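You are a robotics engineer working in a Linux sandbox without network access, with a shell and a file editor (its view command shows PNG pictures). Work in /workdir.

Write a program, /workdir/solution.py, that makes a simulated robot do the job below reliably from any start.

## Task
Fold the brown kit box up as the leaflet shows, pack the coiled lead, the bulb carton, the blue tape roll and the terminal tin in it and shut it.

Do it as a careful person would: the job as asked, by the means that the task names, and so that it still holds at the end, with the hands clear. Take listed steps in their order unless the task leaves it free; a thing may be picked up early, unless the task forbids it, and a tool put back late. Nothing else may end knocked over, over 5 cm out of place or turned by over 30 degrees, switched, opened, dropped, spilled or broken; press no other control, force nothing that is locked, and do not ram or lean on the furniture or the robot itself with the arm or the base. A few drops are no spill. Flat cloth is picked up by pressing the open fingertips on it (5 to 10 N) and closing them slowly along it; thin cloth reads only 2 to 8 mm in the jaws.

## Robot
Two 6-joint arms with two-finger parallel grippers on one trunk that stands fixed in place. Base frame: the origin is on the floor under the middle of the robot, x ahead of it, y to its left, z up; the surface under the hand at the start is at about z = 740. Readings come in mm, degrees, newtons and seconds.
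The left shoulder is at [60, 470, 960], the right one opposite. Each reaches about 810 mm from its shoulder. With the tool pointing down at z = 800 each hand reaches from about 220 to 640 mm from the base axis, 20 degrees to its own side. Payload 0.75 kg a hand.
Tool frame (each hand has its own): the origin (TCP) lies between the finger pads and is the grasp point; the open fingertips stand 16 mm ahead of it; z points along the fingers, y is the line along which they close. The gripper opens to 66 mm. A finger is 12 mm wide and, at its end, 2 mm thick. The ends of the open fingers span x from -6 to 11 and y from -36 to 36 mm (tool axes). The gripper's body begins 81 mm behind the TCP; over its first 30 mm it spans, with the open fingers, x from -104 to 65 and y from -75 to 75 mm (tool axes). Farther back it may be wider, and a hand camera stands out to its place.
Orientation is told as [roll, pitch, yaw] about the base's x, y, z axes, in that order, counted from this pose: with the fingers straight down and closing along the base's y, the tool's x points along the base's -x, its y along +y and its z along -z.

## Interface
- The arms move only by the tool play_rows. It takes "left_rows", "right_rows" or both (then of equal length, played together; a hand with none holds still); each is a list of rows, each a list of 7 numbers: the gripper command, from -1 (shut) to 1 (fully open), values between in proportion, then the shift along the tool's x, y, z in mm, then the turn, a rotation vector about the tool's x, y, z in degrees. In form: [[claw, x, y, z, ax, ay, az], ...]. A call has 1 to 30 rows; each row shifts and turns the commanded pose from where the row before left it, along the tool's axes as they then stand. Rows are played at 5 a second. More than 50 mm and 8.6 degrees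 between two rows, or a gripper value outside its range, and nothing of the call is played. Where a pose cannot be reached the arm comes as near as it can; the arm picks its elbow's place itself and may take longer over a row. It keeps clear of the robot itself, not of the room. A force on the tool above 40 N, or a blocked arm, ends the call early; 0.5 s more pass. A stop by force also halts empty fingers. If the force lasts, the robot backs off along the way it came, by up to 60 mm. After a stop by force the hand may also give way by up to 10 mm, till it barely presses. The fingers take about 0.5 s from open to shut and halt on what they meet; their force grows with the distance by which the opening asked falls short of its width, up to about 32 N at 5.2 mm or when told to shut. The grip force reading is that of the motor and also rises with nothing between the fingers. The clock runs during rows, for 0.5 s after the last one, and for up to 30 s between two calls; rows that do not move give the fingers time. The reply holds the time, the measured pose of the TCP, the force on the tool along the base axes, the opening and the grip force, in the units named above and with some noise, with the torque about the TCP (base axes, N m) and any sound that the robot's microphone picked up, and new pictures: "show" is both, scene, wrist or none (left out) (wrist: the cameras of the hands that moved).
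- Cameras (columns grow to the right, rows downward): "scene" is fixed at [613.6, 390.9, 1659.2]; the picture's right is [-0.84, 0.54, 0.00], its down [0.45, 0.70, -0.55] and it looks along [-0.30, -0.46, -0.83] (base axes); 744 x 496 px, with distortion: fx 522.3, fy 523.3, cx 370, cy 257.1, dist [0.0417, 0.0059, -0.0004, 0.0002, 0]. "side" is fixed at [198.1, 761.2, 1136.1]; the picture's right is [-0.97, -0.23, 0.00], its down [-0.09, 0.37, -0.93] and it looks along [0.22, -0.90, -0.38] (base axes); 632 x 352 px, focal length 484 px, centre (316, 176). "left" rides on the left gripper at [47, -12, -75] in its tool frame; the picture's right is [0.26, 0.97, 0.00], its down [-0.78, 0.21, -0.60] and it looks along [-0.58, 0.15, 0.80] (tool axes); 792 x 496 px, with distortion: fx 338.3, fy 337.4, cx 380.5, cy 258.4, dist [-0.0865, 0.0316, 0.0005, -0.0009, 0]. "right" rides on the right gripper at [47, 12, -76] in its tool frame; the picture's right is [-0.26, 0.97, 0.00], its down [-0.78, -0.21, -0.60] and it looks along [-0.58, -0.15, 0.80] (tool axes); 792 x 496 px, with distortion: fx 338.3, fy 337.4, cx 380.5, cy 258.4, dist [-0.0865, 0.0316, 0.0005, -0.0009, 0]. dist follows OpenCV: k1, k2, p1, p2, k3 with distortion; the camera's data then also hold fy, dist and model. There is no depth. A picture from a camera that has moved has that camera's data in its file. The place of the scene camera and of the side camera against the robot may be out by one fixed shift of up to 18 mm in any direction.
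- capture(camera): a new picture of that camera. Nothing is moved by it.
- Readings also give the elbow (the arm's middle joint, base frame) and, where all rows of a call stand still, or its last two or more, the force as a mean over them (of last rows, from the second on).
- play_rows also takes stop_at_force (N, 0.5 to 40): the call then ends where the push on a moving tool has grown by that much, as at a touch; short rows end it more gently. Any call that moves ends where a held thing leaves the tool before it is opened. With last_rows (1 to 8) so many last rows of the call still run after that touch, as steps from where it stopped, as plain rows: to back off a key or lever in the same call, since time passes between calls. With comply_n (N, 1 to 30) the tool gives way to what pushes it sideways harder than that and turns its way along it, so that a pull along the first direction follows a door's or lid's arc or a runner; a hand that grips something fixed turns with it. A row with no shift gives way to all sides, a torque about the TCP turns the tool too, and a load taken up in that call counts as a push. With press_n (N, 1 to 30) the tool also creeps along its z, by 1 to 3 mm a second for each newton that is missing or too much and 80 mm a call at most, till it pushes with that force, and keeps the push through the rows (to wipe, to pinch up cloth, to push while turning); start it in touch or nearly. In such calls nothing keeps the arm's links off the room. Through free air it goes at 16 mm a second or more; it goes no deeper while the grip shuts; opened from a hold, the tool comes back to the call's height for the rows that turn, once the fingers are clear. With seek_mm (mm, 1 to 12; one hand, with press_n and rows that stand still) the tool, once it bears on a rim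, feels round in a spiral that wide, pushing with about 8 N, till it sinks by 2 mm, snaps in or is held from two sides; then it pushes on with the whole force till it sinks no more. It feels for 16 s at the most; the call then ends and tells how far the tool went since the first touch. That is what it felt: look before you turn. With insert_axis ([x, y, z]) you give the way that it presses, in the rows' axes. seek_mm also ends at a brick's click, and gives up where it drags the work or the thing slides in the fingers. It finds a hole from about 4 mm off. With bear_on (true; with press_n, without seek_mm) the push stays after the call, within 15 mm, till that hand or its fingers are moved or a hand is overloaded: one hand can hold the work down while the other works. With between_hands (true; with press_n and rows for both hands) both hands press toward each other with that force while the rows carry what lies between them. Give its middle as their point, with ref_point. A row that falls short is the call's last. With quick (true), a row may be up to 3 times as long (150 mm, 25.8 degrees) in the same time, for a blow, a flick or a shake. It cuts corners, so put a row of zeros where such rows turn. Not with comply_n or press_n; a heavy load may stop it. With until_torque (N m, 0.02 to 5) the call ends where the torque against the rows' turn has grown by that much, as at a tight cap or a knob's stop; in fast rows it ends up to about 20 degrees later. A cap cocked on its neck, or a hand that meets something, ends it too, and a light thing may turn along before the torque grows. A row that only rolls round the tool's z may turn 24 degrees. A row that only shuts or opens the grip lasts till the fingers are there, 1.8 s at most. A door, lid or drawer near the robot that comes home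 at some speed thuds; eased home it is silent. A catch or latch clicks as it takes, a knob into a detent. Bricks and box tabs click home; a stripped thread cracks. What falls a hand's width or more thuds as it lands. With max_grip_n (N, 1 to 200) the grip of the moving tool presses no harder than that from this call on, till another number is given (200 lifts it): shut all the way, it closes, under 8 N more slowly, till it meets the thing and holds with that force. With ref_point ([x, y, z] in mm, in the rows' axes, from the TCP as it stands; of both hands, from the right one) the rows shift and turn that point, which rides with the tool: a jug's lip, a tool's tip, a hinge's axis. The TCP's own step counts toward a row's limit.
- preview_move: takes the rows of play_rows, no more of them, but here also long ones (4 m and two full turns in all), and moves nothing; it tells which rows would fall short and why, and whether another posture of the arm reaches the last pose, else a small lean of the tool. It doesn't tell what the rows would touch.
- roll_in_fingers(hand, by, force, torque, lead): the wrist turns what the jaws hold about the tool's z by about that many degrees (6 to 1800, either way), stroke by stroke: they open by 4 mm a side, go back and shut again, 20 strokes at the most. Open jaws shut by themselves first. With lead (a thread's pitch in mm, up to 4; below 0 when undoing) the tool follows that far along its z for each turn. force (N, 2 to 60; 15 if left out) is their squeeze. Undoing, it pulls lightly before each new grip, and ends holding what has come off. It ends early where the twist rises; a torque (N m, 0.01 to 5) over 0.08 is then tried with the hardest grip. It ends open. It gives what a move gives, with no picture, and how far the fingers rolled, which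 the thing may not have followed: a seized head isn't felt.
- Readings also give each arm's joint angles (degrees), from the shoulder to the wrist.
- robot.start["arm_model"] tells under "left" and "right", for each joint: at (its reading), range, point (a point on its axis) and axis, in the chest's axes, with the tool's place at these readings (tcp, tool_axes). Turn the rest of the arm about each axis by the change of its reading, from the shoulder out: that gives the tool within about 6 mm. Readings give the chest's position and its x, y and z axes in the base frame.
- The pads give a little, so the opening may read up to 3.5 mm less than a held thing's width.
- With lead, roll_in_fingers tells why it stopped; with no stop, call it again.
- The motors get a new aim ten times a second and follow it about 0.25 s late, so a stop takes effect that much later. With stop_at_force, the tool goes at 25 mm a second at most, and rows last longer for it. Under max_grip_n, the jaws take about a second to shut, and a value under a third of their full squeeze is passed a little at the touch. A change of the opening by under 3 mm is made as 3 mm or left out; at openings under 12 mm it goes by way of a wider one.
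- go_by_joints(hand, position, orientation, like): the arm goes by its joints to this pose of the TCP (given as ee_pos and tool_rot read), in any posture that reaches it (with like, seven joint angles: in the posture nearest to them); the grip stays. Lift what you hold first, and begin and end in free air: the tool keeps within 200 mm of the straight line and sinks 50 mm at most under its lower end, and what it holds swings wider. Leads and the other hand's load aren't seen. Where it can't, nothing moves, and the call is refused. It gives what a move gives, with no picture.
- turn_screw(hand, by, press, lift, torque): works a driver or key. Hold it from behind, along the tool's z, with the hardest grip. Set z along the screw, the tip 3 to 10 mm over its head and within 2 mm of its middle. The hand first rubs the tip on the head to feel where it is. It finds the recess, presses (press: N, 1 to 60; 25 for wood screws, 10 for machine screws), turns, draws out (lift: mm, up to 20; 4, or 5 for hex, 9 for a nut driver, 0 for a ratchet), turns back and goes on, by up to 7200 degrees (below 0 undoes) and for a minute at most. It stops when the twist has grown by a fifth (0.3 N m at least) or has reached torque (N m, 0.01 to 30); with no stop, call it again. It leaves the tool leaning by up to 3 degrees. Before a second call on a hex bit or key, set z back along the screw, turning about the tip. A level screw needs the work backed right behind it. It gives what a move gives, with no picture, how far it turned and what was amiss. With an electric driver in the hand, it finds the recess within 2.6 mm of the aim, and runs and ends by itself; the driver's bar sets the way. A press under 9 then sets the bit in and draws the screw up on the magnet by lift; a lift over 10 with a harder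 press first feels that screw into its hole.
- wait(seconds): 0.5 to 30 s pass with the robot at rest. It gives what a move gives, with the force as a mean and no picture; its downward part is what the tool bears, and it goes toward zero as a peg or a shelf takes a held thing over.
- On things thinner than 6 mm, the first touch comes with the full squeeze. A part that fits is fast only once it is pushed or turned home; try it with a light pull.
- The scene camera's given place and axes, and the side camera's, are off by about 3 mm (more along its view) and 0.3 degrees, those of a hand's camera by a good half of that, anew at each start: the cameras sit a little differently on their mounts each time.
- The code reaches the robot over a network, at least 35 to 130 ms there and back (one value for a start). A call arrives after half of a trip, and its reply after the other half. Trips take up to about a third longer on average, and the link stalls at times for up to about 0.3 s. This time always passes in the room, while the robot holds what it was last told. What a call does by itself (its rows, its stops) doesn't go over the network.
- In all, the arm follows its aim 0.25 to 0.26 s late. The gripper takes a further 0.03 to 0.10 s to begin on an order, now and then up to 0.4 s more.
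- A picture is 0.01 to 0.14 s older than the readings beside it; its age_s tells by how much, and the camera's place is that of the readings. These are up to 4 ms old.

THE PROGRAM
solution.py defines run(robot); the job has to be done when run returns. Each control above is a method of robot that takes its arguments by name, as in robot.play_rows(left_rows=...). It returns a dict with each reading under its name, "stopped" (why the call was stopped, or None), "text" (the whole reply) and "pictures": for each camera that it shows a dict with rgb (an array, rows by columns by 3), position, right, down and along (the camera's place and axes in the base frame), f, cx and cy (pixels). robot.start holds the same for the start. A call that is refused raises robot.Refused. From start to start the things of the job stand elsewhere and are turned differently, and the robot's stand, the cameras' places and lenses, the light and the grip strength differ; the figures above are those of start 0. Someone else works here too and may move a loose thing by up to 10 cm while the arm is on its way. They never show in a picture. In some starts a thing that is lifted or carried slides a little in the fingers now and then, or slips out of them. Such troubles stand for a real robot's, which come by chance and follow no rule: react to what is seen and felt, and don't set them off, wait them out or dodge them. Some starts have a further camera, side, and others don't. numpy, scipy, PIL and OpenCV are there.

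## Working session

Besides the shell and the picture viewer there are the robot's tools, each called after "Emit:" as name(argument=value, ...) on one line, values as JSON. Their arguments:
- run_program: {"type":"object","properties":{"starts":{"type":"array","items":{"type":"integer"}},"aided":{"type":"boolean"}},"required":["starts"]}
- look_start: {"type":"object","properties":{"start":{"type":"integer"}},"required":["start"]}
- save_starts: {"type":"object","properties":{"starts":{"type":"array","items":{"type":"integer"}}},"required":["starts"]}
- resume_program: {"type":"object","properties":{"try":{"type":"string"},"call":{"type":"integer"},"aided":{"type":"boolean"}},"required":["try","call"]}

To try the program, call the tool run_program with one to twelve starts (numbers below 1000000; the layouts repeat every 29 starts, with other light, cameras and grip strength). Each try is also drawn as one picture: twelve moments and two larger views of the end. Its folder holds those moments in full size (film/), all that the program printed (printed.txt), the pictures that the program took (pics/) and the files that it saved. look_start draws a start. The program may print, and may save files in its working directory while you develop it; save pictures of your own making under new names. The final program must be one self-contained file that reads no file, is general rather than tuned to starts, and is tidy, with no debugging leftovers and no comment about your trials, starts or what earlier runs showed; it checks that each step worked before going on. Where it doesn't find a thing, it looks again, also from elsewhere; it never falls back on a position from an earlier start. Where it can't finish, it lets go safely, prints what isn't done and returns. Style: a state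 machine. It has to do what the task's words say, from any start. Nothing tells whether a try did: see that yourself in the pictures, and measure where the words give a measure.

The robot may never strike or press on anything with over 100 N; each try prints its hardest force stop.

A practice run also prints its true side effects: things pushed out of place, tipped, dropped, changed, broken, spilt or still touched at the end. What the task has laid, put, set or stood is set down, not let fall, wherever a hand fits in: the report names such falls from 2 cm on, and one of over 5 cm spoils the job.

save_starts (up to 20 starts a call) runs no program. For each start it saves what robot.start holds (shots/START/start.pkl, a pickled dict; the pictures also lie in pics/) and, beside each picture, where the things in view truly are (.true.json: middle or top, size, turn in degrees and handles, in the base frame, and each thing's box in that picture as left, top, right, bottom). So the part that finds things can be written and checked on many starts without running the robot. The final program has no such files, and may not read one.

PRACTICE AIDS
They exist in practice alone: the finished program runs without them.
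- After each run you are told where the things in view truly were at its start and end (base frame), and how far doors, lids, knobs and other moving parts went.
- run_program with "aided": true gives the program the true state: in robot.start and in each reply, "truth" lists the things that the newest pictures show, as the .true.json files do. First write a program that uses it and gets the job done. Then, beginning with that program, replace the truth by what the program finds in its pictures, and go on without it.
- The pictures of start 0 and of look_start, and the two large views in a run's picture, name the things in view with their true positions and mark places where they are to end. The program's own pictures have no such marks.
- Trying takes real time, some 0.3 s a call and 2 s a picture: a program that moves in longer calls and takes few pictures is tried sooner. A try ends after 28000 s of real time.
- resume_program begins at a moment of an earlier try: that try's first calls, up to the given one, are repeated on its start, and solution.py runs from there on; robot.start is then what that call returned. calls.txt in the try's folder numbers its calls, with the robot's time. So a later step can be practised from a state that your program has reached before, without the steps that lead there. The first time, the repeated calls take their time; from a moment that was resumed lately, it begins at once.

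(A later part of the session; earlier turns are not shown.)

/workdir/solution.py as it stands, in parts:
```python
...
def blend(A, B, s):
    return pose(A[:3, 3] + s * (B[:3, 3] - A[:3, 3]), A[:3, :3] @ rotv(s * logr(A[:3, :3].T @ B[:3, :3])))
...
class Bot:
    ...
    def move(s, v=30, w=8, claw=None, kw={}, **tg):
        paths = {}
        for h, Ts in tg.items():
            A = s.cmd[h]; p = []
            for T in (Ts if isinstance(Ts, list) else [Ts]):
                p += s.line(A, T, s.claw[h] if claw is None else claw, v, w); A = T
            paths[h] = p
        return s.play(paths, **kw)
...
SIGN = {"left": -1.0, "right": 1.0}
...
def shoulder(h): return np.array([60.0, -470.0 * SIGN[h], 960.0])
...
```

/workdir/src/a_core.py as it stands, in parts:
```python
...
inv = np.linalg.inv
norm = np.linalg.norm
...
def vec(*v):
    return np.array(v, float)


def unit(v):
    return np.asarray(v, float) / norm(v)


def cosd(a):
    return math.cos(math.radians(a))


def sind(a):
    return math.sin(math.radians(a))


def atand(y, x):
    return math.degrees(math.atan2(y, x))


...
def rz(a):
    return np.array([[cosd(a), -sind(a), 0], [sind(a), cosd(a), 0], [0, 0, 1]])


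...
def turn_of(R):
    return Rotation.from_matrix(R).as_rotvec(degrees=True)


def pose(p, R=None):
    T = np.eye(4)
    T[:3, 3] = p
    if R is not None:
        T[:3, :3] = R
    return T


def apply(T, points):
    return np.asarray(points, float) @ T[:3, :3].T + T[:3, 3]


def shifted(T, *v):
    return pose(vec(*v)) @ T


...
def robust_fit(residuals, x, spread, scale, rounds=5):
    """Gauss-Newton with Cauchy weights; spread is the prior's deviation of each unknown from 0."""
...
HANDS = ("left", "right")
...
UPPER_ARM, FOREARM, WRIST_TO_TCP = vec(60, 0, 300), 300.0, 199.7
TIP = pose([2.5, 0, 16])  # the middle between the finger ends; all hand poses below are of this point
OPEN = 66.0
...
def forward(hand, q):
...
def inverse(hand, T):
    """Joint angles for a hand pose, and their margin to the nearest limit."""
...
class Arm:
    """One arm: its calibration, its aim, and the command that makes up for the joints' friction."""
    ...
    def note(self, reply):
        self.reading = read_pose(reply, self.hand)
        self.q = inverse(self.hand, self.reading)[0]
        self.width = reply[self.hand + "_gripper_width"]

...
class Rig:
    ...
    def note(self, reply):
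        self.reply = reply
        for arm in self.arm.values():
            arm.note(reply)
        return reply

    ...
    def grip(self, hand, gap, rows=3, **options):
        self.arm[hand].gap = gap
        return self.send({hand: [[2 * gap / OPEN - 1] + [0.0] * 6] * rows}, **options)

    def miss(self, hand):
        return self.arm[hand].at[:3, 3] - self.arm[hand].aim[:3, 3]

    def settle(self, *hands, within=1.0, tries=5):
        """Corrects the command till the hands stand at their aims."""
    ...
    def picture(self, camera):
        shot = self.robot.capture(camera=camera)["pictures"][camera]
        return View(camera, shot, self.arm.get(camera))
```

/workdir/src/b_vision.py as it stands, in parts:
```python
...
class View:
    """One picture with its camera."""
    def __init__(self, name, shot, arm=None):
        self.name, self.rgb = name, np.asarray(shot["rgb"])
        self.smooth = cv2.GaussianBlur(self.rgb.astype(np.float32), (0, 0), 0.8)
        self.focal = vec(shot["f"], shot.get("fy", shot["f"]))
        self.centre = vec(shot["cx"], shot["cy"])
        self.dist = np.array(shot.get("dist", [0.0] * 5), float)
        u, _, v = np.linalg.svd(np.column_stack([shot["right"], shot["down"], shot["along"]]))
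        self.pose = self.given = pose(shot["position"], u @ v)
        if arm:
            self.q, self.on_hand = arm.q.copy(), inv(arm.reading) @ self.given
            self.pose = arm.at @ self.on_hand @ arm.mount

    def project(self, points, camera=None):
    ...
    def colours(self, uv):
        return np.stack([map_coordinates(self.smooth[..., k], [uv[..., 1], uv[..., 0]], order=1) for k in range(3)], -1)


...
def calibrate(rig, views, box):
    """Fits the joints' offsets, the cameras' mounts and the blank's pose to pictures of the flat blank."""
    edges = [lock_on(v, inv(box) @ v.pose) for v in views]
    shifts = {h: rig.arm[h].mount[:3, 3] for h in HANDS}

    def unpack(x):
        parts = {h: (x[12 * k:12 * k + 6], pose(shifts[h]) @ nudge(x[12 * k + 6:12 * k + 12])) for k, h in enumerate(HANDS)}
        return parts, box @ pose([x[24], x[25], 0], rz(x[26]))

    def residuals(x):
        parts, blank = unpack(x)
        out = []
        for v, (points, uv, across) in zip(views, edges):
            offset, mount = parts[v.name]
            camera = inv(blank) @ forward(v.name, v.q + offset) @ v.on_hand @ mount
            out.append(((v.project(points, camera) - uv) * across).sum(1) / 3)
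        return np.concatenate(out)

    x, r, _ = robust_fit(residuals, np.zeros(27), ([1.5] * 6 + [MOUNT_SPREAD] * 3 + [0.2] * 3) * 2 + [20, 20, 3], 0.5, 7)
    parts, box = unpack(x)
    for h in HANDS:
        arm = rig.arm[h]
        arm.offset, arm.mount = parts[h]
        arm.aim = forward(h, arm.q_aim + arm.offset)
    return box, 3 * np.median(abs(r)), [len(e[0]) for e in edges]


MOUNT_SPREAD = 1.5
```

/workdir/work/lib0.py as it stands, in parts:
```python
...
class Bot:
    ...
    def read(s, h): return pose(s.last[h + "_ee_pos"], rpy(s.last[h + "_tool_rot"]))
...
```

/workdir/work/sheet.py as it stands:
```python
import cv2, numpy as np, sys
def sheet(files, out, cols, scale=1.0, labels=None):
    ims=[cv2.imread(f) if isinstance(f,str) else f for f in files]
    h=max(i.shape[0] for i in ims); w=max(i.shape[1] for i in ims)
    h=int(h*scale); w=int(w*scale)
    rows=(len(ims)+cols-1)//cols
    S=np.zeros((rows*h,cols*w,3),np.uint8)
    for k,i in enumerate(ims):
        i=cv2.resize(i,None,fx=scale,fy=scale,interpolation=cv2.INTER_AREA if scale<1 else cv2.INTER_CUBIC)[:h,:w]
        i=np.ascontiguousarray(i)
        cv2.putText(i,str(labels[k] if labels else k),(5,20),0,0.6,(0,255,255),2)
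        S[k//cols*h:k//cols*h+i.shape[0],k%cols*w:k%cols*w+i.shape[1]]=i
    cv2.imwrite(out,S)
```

View /workdir/work/s.png

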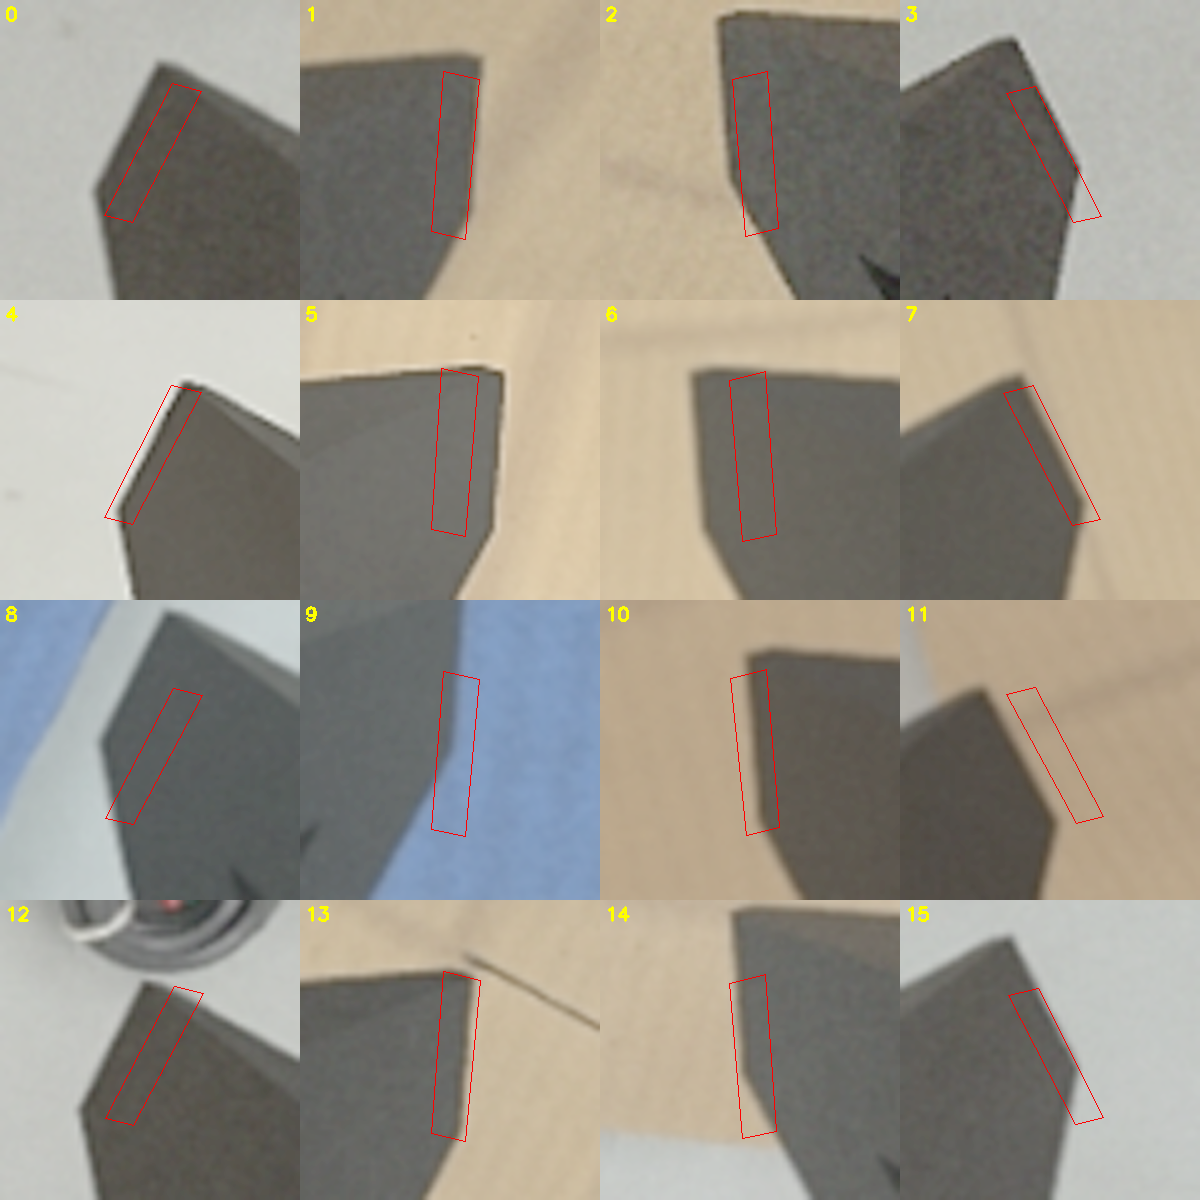

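```bash
cd /workdir; cat >> src/b_vision.py <<'E'

CAMERA_PLACE = {"left": vec(44.7, -12.3, -90.8), "right": vec(44.7, 12.3, -90.8)}
# The silhouette of an open finger: for each edge its ends and its outward direction (y to be signed by finger).
FINGER_EDGES = [((-3.9, 33, -2), (-10.5, 33, -40), (-1, 0, 0)),
                ((-2.2, 33, 0), (5.2, 33, 0), (0, -1, 1)),
                ((7.2, 35.5, -3), (17.0, 44, -35), (1, 0, 0))]


def finger_edges(view, camera, reach, model=FINGER_EDGES):
    points, outward = [], []
    for a, b, out in model:
        for side in (1, -1):
            for s in np.linspace(0, 1, 8):
                flip = vec(1, side, 1)
                points.append((vec(*a) + s * (vec(*b) - a)) * flip)
                outward.append((unit(vec(*b) - a) * flip, vec(*out) * flip))
    points, outward = np.array(points), np.array(outward)
    uv = view.project(points, camera)
    along = view.project(points + outward[:, 0], camera) - uv
    across = along[:, ::-1] * [1, -1] / norm(along, axis=1)[:, None]
    across *= np.sign((across * (view.project(points + outward[:, 1], camera) - uv)).sum(1))[:, None]
    steps = np.arange(-reach, reach + 0.01, 0.5)
    light = view.colours(uv[:, None] + across[:, None] * steps[:, None]).max(-1)
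    rise = (light[:, 4:] - light[:, :-4]) * (light[:, :-4] < 70)
    k = rise.argmax(1)
    found = rise.max(1) > 15
    return points[found], (uv + across * steps[k + 2][:, None])[found], across[found], found


def mount_from_fingers(view):
    """The shift of a hand camera on its mount, from where it sees its open fingers."""
    x = np.zeros(3)
    for reach in (25, 12, 5):
        points, uv, across, _ = finger_edges(view, view.on_hand @ pose(x), reach)
        x, r, _ = robust_fit(lambda x: ((view.project(points, view.on_hand @ pose(x)) - uv) * across).sum(1),
                             x, [3] * 3, reach / 5)
    return x, r
E
cat > work/tips.py <<'E'
import sys,pickle,glob
exec(open('src/a_core.py').read()+open('src/b_vision.py').read())
np.set_printoptions(precision=2,suppress=True,linewidth=200)
V=[]
for f in sorted(glob.glob('shots/*/start.pkl')):
    st=pickle.load(open(f,'rb'))
    for h in HANDS: V.append(View(h,st['pictures'][h],Arm(h,st)))
for h in HANDS:
    M=np.array([v.on_hand[:3,3] for v in V if v.name==h]); print(h,M.mean(0),M.std(0), np.mean([turn_of(v.on_hand[:3,:3]) for v in V if v.name==h],0))
for v in V: v.noisy=v.on_hand.copy(); v.on_hand[:3,3]=CAMERA_PLACE[v.name]
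model=np.array(FINGER_EDGES,float)
X=np.zeros((len(V),3))
for it,reach in enumerate((25,20,12,8,5,5,5)):
    FINGER_EDGES[:]=model.tolist()
    E=[finger_edges(v,v.on_hand@pose(x),reach) for v,x in zip(V,X)]
    def pts(m):
        return np.array([(a+s*(b-a))*[1,sd,1] for a,b,_ in m for sd in (1,-1) for s in np.linspace(0,1,8)])
    def md(d):
        m=model.copy(); m[0,0,0]+=d[0]; m[0,1,0]+=d[1]; m[1,0,1:]+=d[2:4]; m[1,1,1:]+=d[2:4]; m[2,0,:2]+=d[4:6]; m[2,1,:2]+=d[6:8]; m[0,0,1]+=d[8]; m[0,1,1]+=d[9]; return m
    for k,(v,e) in enumerate(zip(V,E)):
        X[k]=robust_fit(lambda x:((v.project(e[0],v.on_hand@pose(x))-e[1])*e[2]).sum(1),X[k],[3]*3,reach/5)[0]
    for h in HANDS:
        I=[v.name==h for v in V]; X[I]-=X[I].mean(0)
    def f(d):
        P=pts(md(d)); return np.concatenate([((v.project(P[e[3]],v.on_hand@pose(x))-e[1])*e[2]).sum(1) for v,e,x in zip(V,E,X)])
    d,r,_=robust_fit(f,np.zeros(10),[3]*10,reach/5); model=md(d)
    print(np.median(abs(r)),X.std(0))
print(np.round(model[:,:2],1).tolist())
FINGER_EDGES[:]=model.tolist()
R=[mount_from_fingers(v) for v in V]
print(np.array([np.median(abs(r)) for x,r in R]).max(), min(len(r) for x,r in R))
A=np.array([v.on_hand[:3,:3]@x for v,(x,r) in zip(V,R)]); B=np.array([v.noisy[:3,3]-v.on_hand[:3,3] for v in V])
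print(A.mean(0),A.std(0),[np.corrcoef(A[:,k],B[:,k])[0,1].round(2) for k in range(3)])
E
python3 work/tips.py
```

```text
left [ 44.58 -12.53 -90.49] [0.63 0.63 0.25] [-31.14 -23.98  72.45]
right [ 44.71  12.49 -90.78] [1.02 1.12 0.17] [-25.68 -33.38 100.81]
0.7122089941517351 [1.02 0.99 1.87]
0.7320996801159589 [1.02 1.02 1.89]
0.7921290146838256 [1.03 1.02 1.9 ]
0.7962701540240154 [1.03 1.02 1.9 ]
0.6691001545599924 [1.03 1.02 1.9 ]
0.5840572939346437 [1.03 1.01 1.9 ]
0.5892251276139477 [1.03 1.01 1.9 ]
[[[-3.1, 32.5, -2.0], [-16.8, 36.2, -40.0]], [[-2.2, 32.5, -0.8], [5.2, 32.5, -0.8]], [[7.2, 35.4, -3.0], [14.1, 47.7, -35.0]]]
0.48597321512949193 46
[0.03 0.11 0.01] [1.3  1.1  1.73] [np.float64(-0.22), np.float64(0.02), np.float64(-0.2)]
```

```bash
cd /workdir; python3 - <<'E'
s=open('src/a_core.py').read().replace("TIP = pose([2.5, 0, 16])","TIP = pose([4, 0, 16])"); open('src/a_core.py','w').write(s)
s=open('src/b_vision.py').read()
s=s.replace("""vec(44.7, -12.3, -90.8), "right": vec(44.7, 12.3, -90.8)""","""vec(43.2, -12.3, -90.8), "right": vec(43.2, 12.3, -90.8)""")
a=s.index("FINGER_EDGES = ["); b=s.index("def finger_edges")
s=s[:a]+"""FINGER_EDGES = [((-4.6, 32.5, -2), (-18.3, 36.2, -40), (-1, 0, 0)),
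                ((-3.7, 32.5, -0.8), (3.7, 32.5, -0.8), (0, -1, 1)),
                ((5.7, 35.4, -3), (12.6, 47.7, -35), (1, 0, 0))]


"""+s[b:]
open('src/b_vision.py','w').write(s)
E
cat > work/cal3.py <<'E'
import sys,pickle,glob
exec(open('src/a_core.py').read()+open('src/b_vision.py').read())
np.set_printoptions(precision=2,suppress=True,linewidth=200)
class R: pass
for run in sorted(glob.glob('runs/004_*')):
  log=pickle.load(open(run+'/log.pkl','rb'))
  t=[t for _,r,_ in log for t in r.get('truth',[]) if t['name']=='brown kit box'][0]
  B=pose([*t['centre'][:2],740],rz(t['yaw']))
  for mode in ('given','ee','cam','joints'):
    rig=R(); rig.arm={h:Arm(h,log[0][1]) for h in HANDS}; V=[]
    for _,r,_ in log:
        for h,c in r['pictures'].items():
            rig.arm[h].note(r); v=View(h,c,rig.arm[h]); V.append(v)
            if mode!='given': v.on_hand[:3,3]=CAMERA_PLACE[h]
            if mode=='cam': v.q=inverse(h,v.given@inv(v.on_hand))[0]
            if mode=='joints': v.q=np.array(r[h+'_joint angles'])[[0,1,3,4,5,6]]
    fx={h:np.median([mount_from_fingers(v)[0] for v in V if v.name==h][:5],0) for h in HANDS}
    box,res,n=calibrate(rig,V,B)
    print(run,mode,'%.2f'%res,box[:2,3]-B[:2,3],turn_of(box[:3,:3]@B[:3,:3].T)[2].round(2),*[(rig.arm[h].mount[:3,3],fx[h]) for h in HANDS])
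E
python3 work/cal3.py | sed 's/array//g'
```

```text
runs/004_start10 given 0.36 [-3.97  2.7 ] -0.65 (([-0.02, -0.4 ,  4.01]), ([ 0.74, -0.93,  3.3 ])) (([ 1.08, -0.51,  0.47]), ([ 0.28, -0.22, -1.66]))
runs/004_start10 ee 0.39 [-3.75  2.9 ] -0.55 (([-0.27, -0.18,  3.78]), ([ 0.34, -1.32,  3.84])) (([ 1.24, -0.3 ,  0.34]), ([ 1.26,  0.58, -1.21]))
runs/004_start10 cam 0.36 [-3.95  2.74] -0.65 (([-0.04, -0.41,  3.97]), ([ 0.34, -1.32,  3.84])) (([ 1.05, -0.52,  0.48]), ([ 1.26,  0.58, -1.21]))
runs/004_start10 joints 0.52 [-3.57  2.09] -0.59 (([-0.19, -0.54,  4.76]), ([ 0.34, -1.32,  3.84])) (([ 1.55, -0.49,  0.67]), ([ 1.26,  0.58, -1.21]))
runs/004_start12 given 0.35 [ 4.17 -2.64] -0.17 (([-0.3 , -0.28, -0.75]), ([-0.63, -1.14, -0.84])) (([ 1.13, -2.13, -0.94]), ([ 2.32, -2.24, -2.55]))
runs/004_start12 ee 0.38 [ 4.16 -2.32] -0.2 (([-0.39, -0.16, -1.34]), ([-0.6 , -0.97, -1.21])) (([ 1.11, -1.81, -1.64]), ([ 1.3 , -1.67, -2.98]))
runs/004_start12 cam 0.35 [ 4.12 -2.63] -0.17 (([-0.3 , -0.3 , -0.75]), ([-0.6 , -0.97, -1.21])) (([ 1.13, -2.15, -0.93]), ([ 1.3 , -1.67, -2.98]))
runs/004_start12 joints 0.41 [ 4.48 -2.17] -0.29 (([-0.26, -0.38, -1.62]), ([-0.6 , -0.97, -1.21])) (([ 1.37, -1.88, -1.38]), ([ 1.3 , -1.67, -2.98]))
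runs/004_start5 given 0.29 [1.15 2.8 ] 0.42 (([1.4 , 1.18, 3.71]), ([2.13, 1.84, 2.66])) (([ 0.49, -1.21,  1.04]), ([ 1.25, -1.76, -0.34]))
runs/004_start5 ee 0.29 [1.3  2.03] 0.33 (([1.24, 1.45, 3.29]), ([2.09, 1.66, 2.4 ])) (([ 0.4 , -0.95,  0.44]), ([ 0.26, -1.25, -0.31]))
runs/004_start5 cam 0.29 [1.15 2.79] 0.42 (([1.4 , 1.18, 3.71]), ([2.09, 1.66, 2.4 ])) (([ 0.49, -1.21,  1.04]), ([ 0.26, -1.25, -0.31]))
runs/004_start5 joints 0.40 [1.89 2.07] 0.32 (([1.61, 1.44, 3.44]), ([2.09, 1.66, 2.4 ])) (([ 0.92, -0.63,  0.96]), ([ 0.26, -1.25, -0.31]))
```

```bash
cd /workdir; python3 - <<'E'
s=open('src/b_vision.py').read()
s=s.replace("""            self.q, self.on_hand = arm.q.copy(), inv(arm.reading) @ self.given
            self.pose = arm.at @ self.on_hand @ arm.mount
""","""            self.on_hand = pose(CAMERA_PLACE[name], (inv(arm.reading) @ self.given)[:3, :3])
            self.q = inverse(name, self.given @ inv(self.on_hand))[0]
            self.pose = forward(name, self.q + arm.offset) @ self.on_hand @ arm.mount
""").replace("MOUNT_SPREAD = 1.5\n","").replace("MOUNT_SPREAD","0.4")
s=s.replace("shifts = {h: rig.arm[h].mount[:3, 3] for h in HANDS}","shifts = {h: np.median([mount_from_fingers(v)[0] for v in views if v.name == h], 0) for h in HANDS}")
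open('src/b_vision.py','w').write(s)
E
cat > work/env.py <<'E'
import sys,pickle,glob,json,os
exec(''.join(open(f).read() for f in sorted(glob.glob('/workdir/src/[a-y]_*.py'))))
from sheet import sheet
np.set_printoptions(precision=1,suppress=True,linewidth=200)
def start(i): return pickle.load(open(f'/workdir/shots/{i}/start.pkl','rb'))
def truth0(i):
    th={}
    for f in glob.glob(f'/workdir/shots/{i}/pics/000_*.true.json'):
        for t in json.load(open(f))['things']: th[t['name']]=t
    return th
E
cat > work/plat.py <<'E'
from env import *
ims=[]
for i in (2,3,9,27,23,1):
    v=View('scene',start(i)['pictures']['scene']); im=(255*(v.rgb[:,:,::-1]/255.)**.5).astype(np.uint8).copy()
    for (x,z,c) in ((190,833,(0,0,255)),(190,793,(0,255,0)),(250,740,(255,0,0))):
        uv=v.project([[x,y,z] for y in range(-600,601,50)]); cv2.polylines(im,[uv.astype(np.int32)],False,c)
    ims.append(im); print(v.pose[:3,3])
sheet(ims,'work/s.png',2,1)
E
python3 work/plat.py
```

```text
[ -18.8  731.5 1682.9]
[ 554.7  540.7 1530.5]
[ 442.5  887.7 1692.5]
[-125.8   -2.1 1479.5]
[ 745.8 -493.8 1648.2]
[-930.5 1280.1 1974.6]
```

View /workdir/work/s.png

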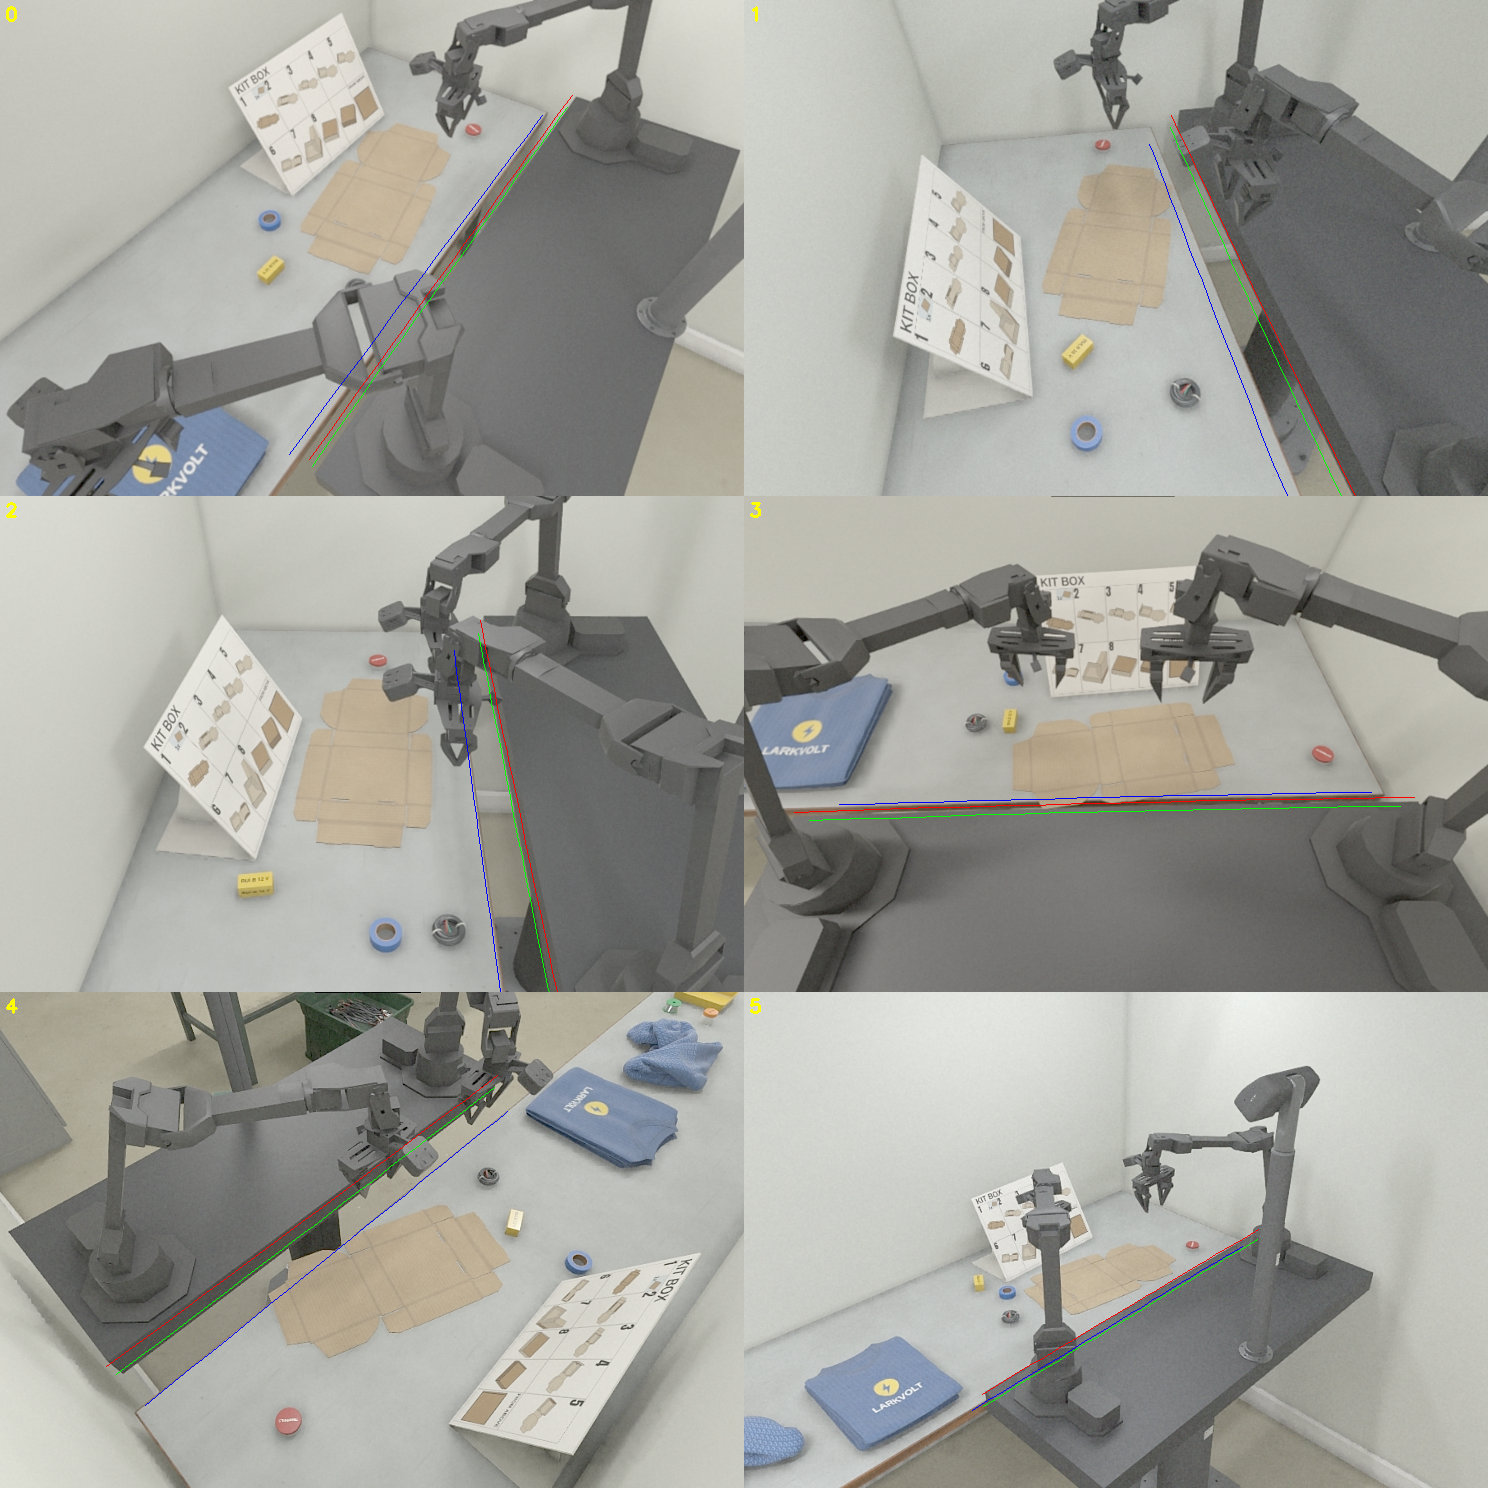

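```bash
cd /workdir; cat > src/c_task.py <<'E'


def hand_pose(point, along, closing=None, camera=None):
    """A hand pose from the fingers' direction and either their closing line or the camera's side."""
    z = unit(along)
    y = np.cross(z, camera) if closing is None else np.asarray(closing, float)
    y = unit(y - z * (y @ z))
    return pose(point, np.column_stack([np.cross(y, z), y, z]))


def toward(heading, dip):
    return vec(cosd(heading) * cosd(dip), sind(heading) * cosd(dip), -sind(dip))


def park(hand):
    return hand_pose([330, -400 * SIGN[hand], 980], -UP, camera=[-1, 0, 0])


def survey_poses(hand, target):
    s = SIGN[hand]
    heading = atand(*(target - shoulder(hand))[1::-1])
    for out, side, roll, distance in ((10, 25, 70, 270), (35, 15, -20, 230), (5, 0, -50, 300), (-5, -25, -110, 250),
                                      (25, -25, 20, 240)):
        R = rz(heading) @ ry(-out) @ rx(s * side) @ rz(s * roll) @ np.diag([-1.0, 1.0, -1.0])
        T = pose(target - R @ (unit([-0.35, 0, 0.93]) * distance + CAMERA_PLACE[hand]), R)
        while inverse(hand, T)[1] < 5 or apply(T, [-125, 0, -130])[0] > 650:
            T = shifted(T, *(-5 * toward(heading, 0)))
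        yield T


def survey(rig, box):
    views = []
    for hand, other in (HANDS, HANDS[::-1]):
        rig.move(**{other: park(other)})
        for T in survey_poses(hand, apply(box, [0, 40, 0])):
            rig.move(**{hand: T})
            rig.grip(hand, OPEN)
            views.append(rig.picture(hand))
    return calibrate(rig, views, box)
E
cat > work/dev.py <<'E'


# ================================================================ DEV
import pickle, os, base64, time
np.set_printoptions(precision=1, suppress=True, linewidth=200)
_LOG = open("dev.txt", "w")
def log(*a): print(*a, file=_LOG, flush=True)
ABBR = {"left side": "LS", "right side": "RS", "left front ear": "LFE", "right front ear": "RFE", "left back ear": "LBE", "right back ear": "RBE",
        "front wall": "FW", "wall top": "WT", "inner wall": "IW", "back wall": "BW", "lid": "LID", "lid flap": "FL", "left lid wing": "LW", "right lid wing": "RW"}
class Spy:
    def __init__(s, robot):
        s.robot, s.start, s.n, s.th, s.rec = robot, robot.start, CALL0, {}, []
        s.Refused = robot.Refused
        s.see(robot.start)
    def see(s, r):
        for t in r.get("truth", []): s.th[t["name"]] = dict(t, n=s.n)
    def __getattr__(s, k):
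        def f(**kw):
            r = getattr(s.robot, k)(**kw); s.n += 1; s.see(r)
            for key, val in r.items():
                if "sound" in key or "heard" in key: log("   SOUND", s.n, key, val)
            if r.get("stopped"): log("   STOPPED", s.n, r["stopped"])
            s.rec.append((s.n, k, kw, {a: b for a, b in r.items() if a != "pictures"}))
            return r
        return f
    def angles(s):
        t = s.th.get("brown kit box", {})
        return f"box {t.get('centre')} {t.get('yaw')} tilt {t.get('tilt')} | " + " ".join(f"{a}={s.th['brown kit box ' + n]['now']:.0f}" + ("" if s.th['brown kit box ' + n]['n'] == s.n else "?") for n, a in ABBR.items() if 'brown kit box ' + n in s.th and s.th['brown kit box ' + n]['now'])
def true_box(rig):
    t = rig.robot.th["brown kit box"]; return pose([*t["centre"][:2], TABLE_Z], rz(t["yaw"]))
def show(rig, tag, *cams, box=None):
    for c in cams:
        v = rig.picture(c); os.makedirs("v", exist_ok=True)
        n = rig.robot.n
        cv2.imwrite(f"v/{n:04d}_{tag}_{c}.png".replace(" ", "_"), v.rgb[:, :, ::-1])
    B = inv(box) if box is not None else np.eye(4)
    log(f"[{rig.robot.n}] {tag}:", rig.robot.angles())
    if box is not None:
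        log("      ", *[f"{h[0].upper()} at {(B @ rig.arm[h].at)[:3, 3]} miss {B[:3, :3] @ rig.miss(h)} F {np.array(rig.reply[h + '_contact_force'])} w {rig.arm[h].width}" for h in HANDS])
def checkpoint(rig, name, **data):
    pickle.dump(dict(call=rig.robot.n, arms={h: dict(a.__dict__) for h, a in rig.arm.items()}, data=data), open(f"ck_{name}.pkl", "wb"))
    log("CHECKPOINT", name, rig.robot.n)
def begin(robot):
    rig = Rig(Spy(robot))
    if not STATE: return rig, None
    st = pickle.loads(base64.b64decode(STATE))
    for h, a in rig.arm.items(): a.__dict__.update(st["arms"][h])
    return rig, st["data"]
def finish(rig): pickle.dump(rig.robot.rec, open("rec.pkl", "wb"))
E
cat > work/build.py <<'E'
"""build.py EXPERIMENT [runs/NNN/ck_name.pkl]"""
import sys,glob,base64,pickle
src=''.join(open(f).read() for f in sorted(glob.glob('/workdir/src/[a-y]_*.py')))
st='';call=0
if len(sys.argv)>2:
    raw=open(sys.argv[2],'rb').read(); st=base64.b64encode(raw).decode(); call=pickle.loads(raw)['call']
    print('resume',sys.argv[2].split('/')[-2],'call',call)
src+=f'\nSTATE={st!r}\nCALL0={call}\n'+open('/workdir/work/dev.py').read()+open(sys.argv[1]).read()
compile(src,'solution.py','exec')
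open('/workdir/solution.py','w').write(src)
E
cat > work/vs.py <<'E'
"""vs.py RUN [pattern] [cols] [scale] [from] [to]: sheet of the v/ pictures"""
import sys,glob,os
from sheet import sheet
a=sys.argv[1:]+[None]*6
run=sorted(glob.glob('/workdir/runs/*'+(a[0] if a[0]!='last' else '')+'*'))[-1]
f=sorted(glob.glob(run+'/v/*'+(a[1] or '')+'*'))[int(a[4] or 0):int(a[5] or 999)]
sheet(f,'/workdir/work/s.png',int(a[2] or 3),float(a[3] or 0.7),[os.path.basename(x)[:-4] for x in f])
E
cat > work/e3.py <<'E'
def run(robot):
    rig, d = begin(robot)
    box, res, n = survey(rig, true_box(rig)); log(box[:3, 3], res, n, *[(a.offset, a.mount[:3, 3]) for a in rig.arm.values()])
    rig.move(right=park("right"))
    checkpoint(rig, "cal", box=box)
    hold = box @ hand_pose([30, 20, 0], toward(-110, 65), camera=[1, 0, 0])
    rig.move(gaps={"right": 0}, right=[shifted(hold, 0, 0, 120), shifted(hold, 0, 0, 15)]); show(rig, "above", box=box)
    rig.settle("right"); show(rig, "settled", box=box)
    for z in (8, 4, 2, 0, -2, -4, -8):
        rig.move(right=shifted(hold, 0, 0, z)); show(rig, f"z{z}", box=box)
    checkpoint(rig, "held", box=box)
    def low(y, z, dip=35):
        return box @ hand_pose([0, y, z], toward(90, dip), closing=UP) @ pose([0, 35, 0])
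    rig.move(left=[low(-215, 120), low(-215, 15)]); rig.settle("left"); show(rig, "ready", "side", box=box)
    for y, z in ((-210, 5), (-208, 1), (-205, -2), (-200, -2), (-195, -2), (-190, -2), (-185, -2), (-175, -2)):
        rig.move(left=low(y, z)); show(rig, f"y{y}", *(["left"] if y >= -195 else []), box=box)
    for y, z in ((-175, 10), (-165, 30), (-150, 50)):
        rig.move(left=low(y, z)); show(rig, f"up{z}", "left", "side", box=box)
    finish(rig)
E
python3 work/build.py work/e3.py; cat > work/t.py <<'E'
from env import *
for i in range(29):
    t=truth0(i)['brown kit box']; box=pose([*t['centre'][:2],740],rz(t['yaw']))
    for h in HANDS:
        P=list(survey_poses(h,apply(box,[0,40,0])))
        m=min(inverse(h,blend(a,b,s))[1] for a,b in zip([park(h)]+P,P+[park(h)]) for s in np.linspace(0,1,10))
        if i==5 or m<2: print(i,h,m,[p[:3,3] for p in P],[inverse(h,p)[0] for p in P])
    if i==5:
        print(inverse('right',box @ hand_pose([30, 20, 0], toward(-110, 65), camera=[1, 0, 0])))
        T=box @ hand_pose([0, -200, 0], toward(90, 35), closing=UP) @ pose([0, 35, 0]); print(T,inverse('left',T))
E
python3 work/t.py | sed 's/array//g'
```

```text
3 left 0.38125377501552293 [([452.7,  26.6, 861.4]), ([419.5, -86.4, 816. ]), ([318.4, -53.5, 924.9]), ([243.9, -49.8, 849.4]), ([ 361.3, -113.9,  845.1])] [([ 39.4,  57.4,  35.5,  26.8,  87.4, -94. ]), ([ 50.6,  51.9,  59.4,  31.9,  40.6, -13.3]), ([63.5, 50.4, 32.8, -0.3, 91.8, 53.7]), ([ 78.6,  59.8,  32.7, -22.3,  99.9, 126.3]), ([ 72.1,  61.3,  34. , -32. ,  68.9,   5.5])]
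5 left 5.717818871688507 [([488.7,  62.7, 861.4]), ([379.1,  70. , 816. ]), ([341.7,  -0. , 924.9]), ([287.2, -31.4, 849.4]), ([334.9,  21.2, 845.1])] [([ 34.4,  57. ,  36.3,  26.8,  87.1, -94.2]), ([ 42.3,  27.2, 107.4,  59.1,  25.8, -47.5]), ([58.9, 38.1, 55.6, -0.4, 81.3, 54. ]), ([ 73.8,  59.3,  33.6, -22.3,  99.5, 126.5]), ([ 70.6,  31.9,  90.2, -42.3,  49.3,  27.3])]
5 right 5.519037508511303 [([ 485.8, -125.5,  861.4]), ([ 372.7, -129.7,  816. ]), ([339.9, -57.4, 924.9]), ([318.8,  16.3, 849.4]), ([331.8, -78.2, 845.1])] [([  29.1,   44.3,   60.7,   27.5,   77.5, -101. ]), ([ 36.9,  21. , 119.1,  69.5,  24.5, -60.3]), ([55.6, 26.7, 75. , -0.4, 73.3, 54.5]), ([ 70.1,  59.5,  33.2, -22.3,  99.6, 126.4]), ([ 68.8,  24.6, 103.3, -45.9,  46.2,  34.2])]
(([51.8, 43.8, 87.7, 16.9, 25.4, 40.8]), np.float64(22.44966345361566))
[[  1.   -0.   -0.  416.1]
 [ -0.   -0.6  -0.8 188.9]
 [ -0.    0.8  -0.6 768.7]
 [  0.    0.    0.    1. ]] (([ 16.4,  38.1, 114.5,  84.9,  52.5, 123.9]), np.float64(31.857863441639168))
14 left 1.7378644135397963 [([454.6,  25.6, 861.4]), ([409. , -65.9, 816. ]), ([318. , -50.5, 924.9]), ([243.4, -47. , 849.4]), ([ 360.9, -110.8,  845.1])] [([ 39.3,  58.3,  33.7,  26.8,  88.1, -93.5]), ([ 50.1,  47.1,  69. ,  35.4,  36.9, -17.9]), ([63.4, 49.1, 35.4, -0.3, 90.5, 53.7]), ([ 78.6,  58.5,  35.3, -22.2,  98.7, 126.8]), ([ 72. ,  60.1,  36.5, -32.3,  67.9,   6.2])]
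19 left 1.5733308978258833 [([436.7,  11.9, 861.4]), ([390. , -82.1, 816. ]), ([297.3, -58.9, 924.9]), ([222.9, -52.5, 849.4]), ([ 340.2, -125.1,  845.1])] [([ 41.5,  57.7,  34.9,  26.8,  87.7, -93.8]), ([ 52.4,  47.8,  67.6,  34.8,  37.4, -17.2]), ([65.6, 48.5, 36.5, -0.3, 90. , 53.7]), ([ 80.9,  57.9,  36.4, -22.2,  98.2, 127.1]), ([ 74.2,  61.7,  33.2, -31.9,  69.2,   5.2])]
26 left 1.372654677111825 [([458.4,  32.3, 861.4]), ([413.8, -59.7, 816. ]), ([325.2, -49.6, 924.9]), ([250.6, -47. , 849.4]), ([ 366.3, -105.1,  845.1])] [([ 38.6,  57.2,  35.9,  26.8,  87.2, -94.1]), ([ 49.4,  46.6,  70. ,  35.8,  36.5, -18.5]), ([62.8, 50.2, 33.2, -0.3, 91.6, 53.7]), ([ 77.9,  59.6,  33.1, -22.3,  99.7, 126.4]), ([ 71.4,  59. ,  38.6, -32.5,  67.1,   6.9])]
```

Emit:
run_program(starts=[5], aided=true)

```text
start 5: the program ran to its end; ended at 98 s after 71 calls; force stops 0; side effects: kit box is still touched; picture: runs/005_start5/film.png
truly, at the start (base frame, mm): brown kit box middle [413.0, 9.0, 741.0], turned 179.0 degrees; coiled lead middle [277.0, 240.0, 750.0], turned 178.0 degrees; brown kit box inside top [413.0, 8.0, 742.0], turned 179.0 degrees; bulb carton middle [526.0, 295.0, 754.0], turned -119.0 degrees; blue tape roll middle [604.0, 184.0, 749.0], turned 116.0 degrees; terminal tin middle [328.0, -432.0, 750.0], turned 172.0 degrees; brown kit box right back ear middle [299.0, -101.0, 741.0], turned to 0.0 degrees (shut 90.0, open 0.0); brown kit box back wall middle [411.0, -103.0, 741.0], turned to -0.0 degrees (shut 90.0, open 0.0); brown kit box inner wall middle [416.0, 179.0, 741.0], turned to -0.0 degrees (shut 90.0, open 0.0); brown kit box right side middle [300.0, 11.0, 741.0], turned to -0.0 degrees (shut 90.0,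 open 0.0); brown kit box right lid wing middle [306.0, -212.0, 741.0], turned to 0.0 degrees (shut 90.0, open 0.0); brown kit box wall top middle [415.0, 150.0, 741.0], turned to -0.0 degrees (shut 90.0, open 0.0); brown kit box lid middle [409.0, -210.0, 741.0], turned to 0.0 degrees (shut 90.0, open 0.0); brown kit box front wall middle [415.0, 121.0, 741.0], turned to -0.0 degrees (shut 90.0, open 0.0); brown kit box left front ear middle [527.0, 119.0, 741.0], turned to -0.0 degrees (shut 90.0, open 0.0); brown kit box left back ear middle [524.0, -104.0, 741.0], turned to 0.0 degrees (shut 90.0, open 0.0)
truly, at the end (base frame, mm): brown kit box middle [424.0, 10.0, 741.0], turned 176.0 degrees; coiled lead middle [277.0, 240.0, 750.0], turned 178.0 degrees; brown kit box inside top [424.0, 9.0, 742.0], turned 176.0 degrees; bulb carton middle [526.0, 295.0, 754.0], turned -119.0 degrees; blue tape roll middle [604.0, 184.0, 749.0], turned 116.0 degrees; terminal tin middle [328.0, -432.0, 750.0], turned 172.0 degrees; brown kit box right side middle [311.0, 18.0, 741.0], turned to 0.1 degrees (shut 90.0, open 0.0); brown kit box wall top middle [434.0, 151.0, 741.0], turned to -0.0 degrees (shut 90.0, open 0.0); brown kit box back wall middle [415.0, -102.0, 741.0], turned to 0.0 degrees (shut 90.0, open 0.0); brown kit box inner wall middle [436.0, 179.0, 741.0], turned to -0.0 degrees (shut 90.0, open 0.0); brown kit box front wall middle [432.0, 122.0, 741.0], turned to 0.0 degrees (shut 90.0, open 0.0); brown kit box right back ear middle [303.0, -93.0, 741.0], turned to 0.1 degrees (shut 90.0, open 0.0); brown kit box right front ear middle [320.0, 130.0, 741.0], turned to 0.0 degrees (shut 90.0, open 0.0); brown kit box left side middle [536.0, 2.0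, 741.0], turned to 0.0 degrees (shut 90.0, open 0.0); brown kit box left back ear middle [528.0, -109.0, 741.0], turned to 0.0 degrees (shut 90.0, open 0.0); brown kit box left front ear middle [544.0, 114.0, 741.0], turned to 0.0 degrees (shut 90.0, open 0.0)
truly, parts that move: brown kit box right back ear turns from 90 (shut) to 0 (open) degrees: 0 at the start, 0 to 0.1 on the way, 0.1 at the end; brown kit box back wall turns from 90 (shut) to 0 (open) degrees: -0 at the start, -0 to -0 on the way, 0 at the end; brown kit box inner wall turns from 90 (shut) to 0 (open) degrees: -0 at the start, -0 to -0 on the way, -0 at the end; brown kit box right side turns from 90 (shut) to 0 (open) degrees: -0 at the start, -0 to 0.1 on the way, 0.1 at the end; brown kit box right lid wing turns from 90 (shut) to 0 (open) degrees: 0 at the start, 0 to 0 on the way, 0 at the end; brown kit box wall top turns from 90 (shut) to 0 (open) degrees: -0 at the start, -0 to -0 on the way, -0 at the end; brown kit box lid turns from 90 (shut) to 0 (open) degrees: 0 at the start, 0 to 0 on the way, -0 at the end; brown kit box front wall turns from 90 (shut) to 0 (open) degrees: -0 at the start, -0 to 0.1 on the way, 0 at the end
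```

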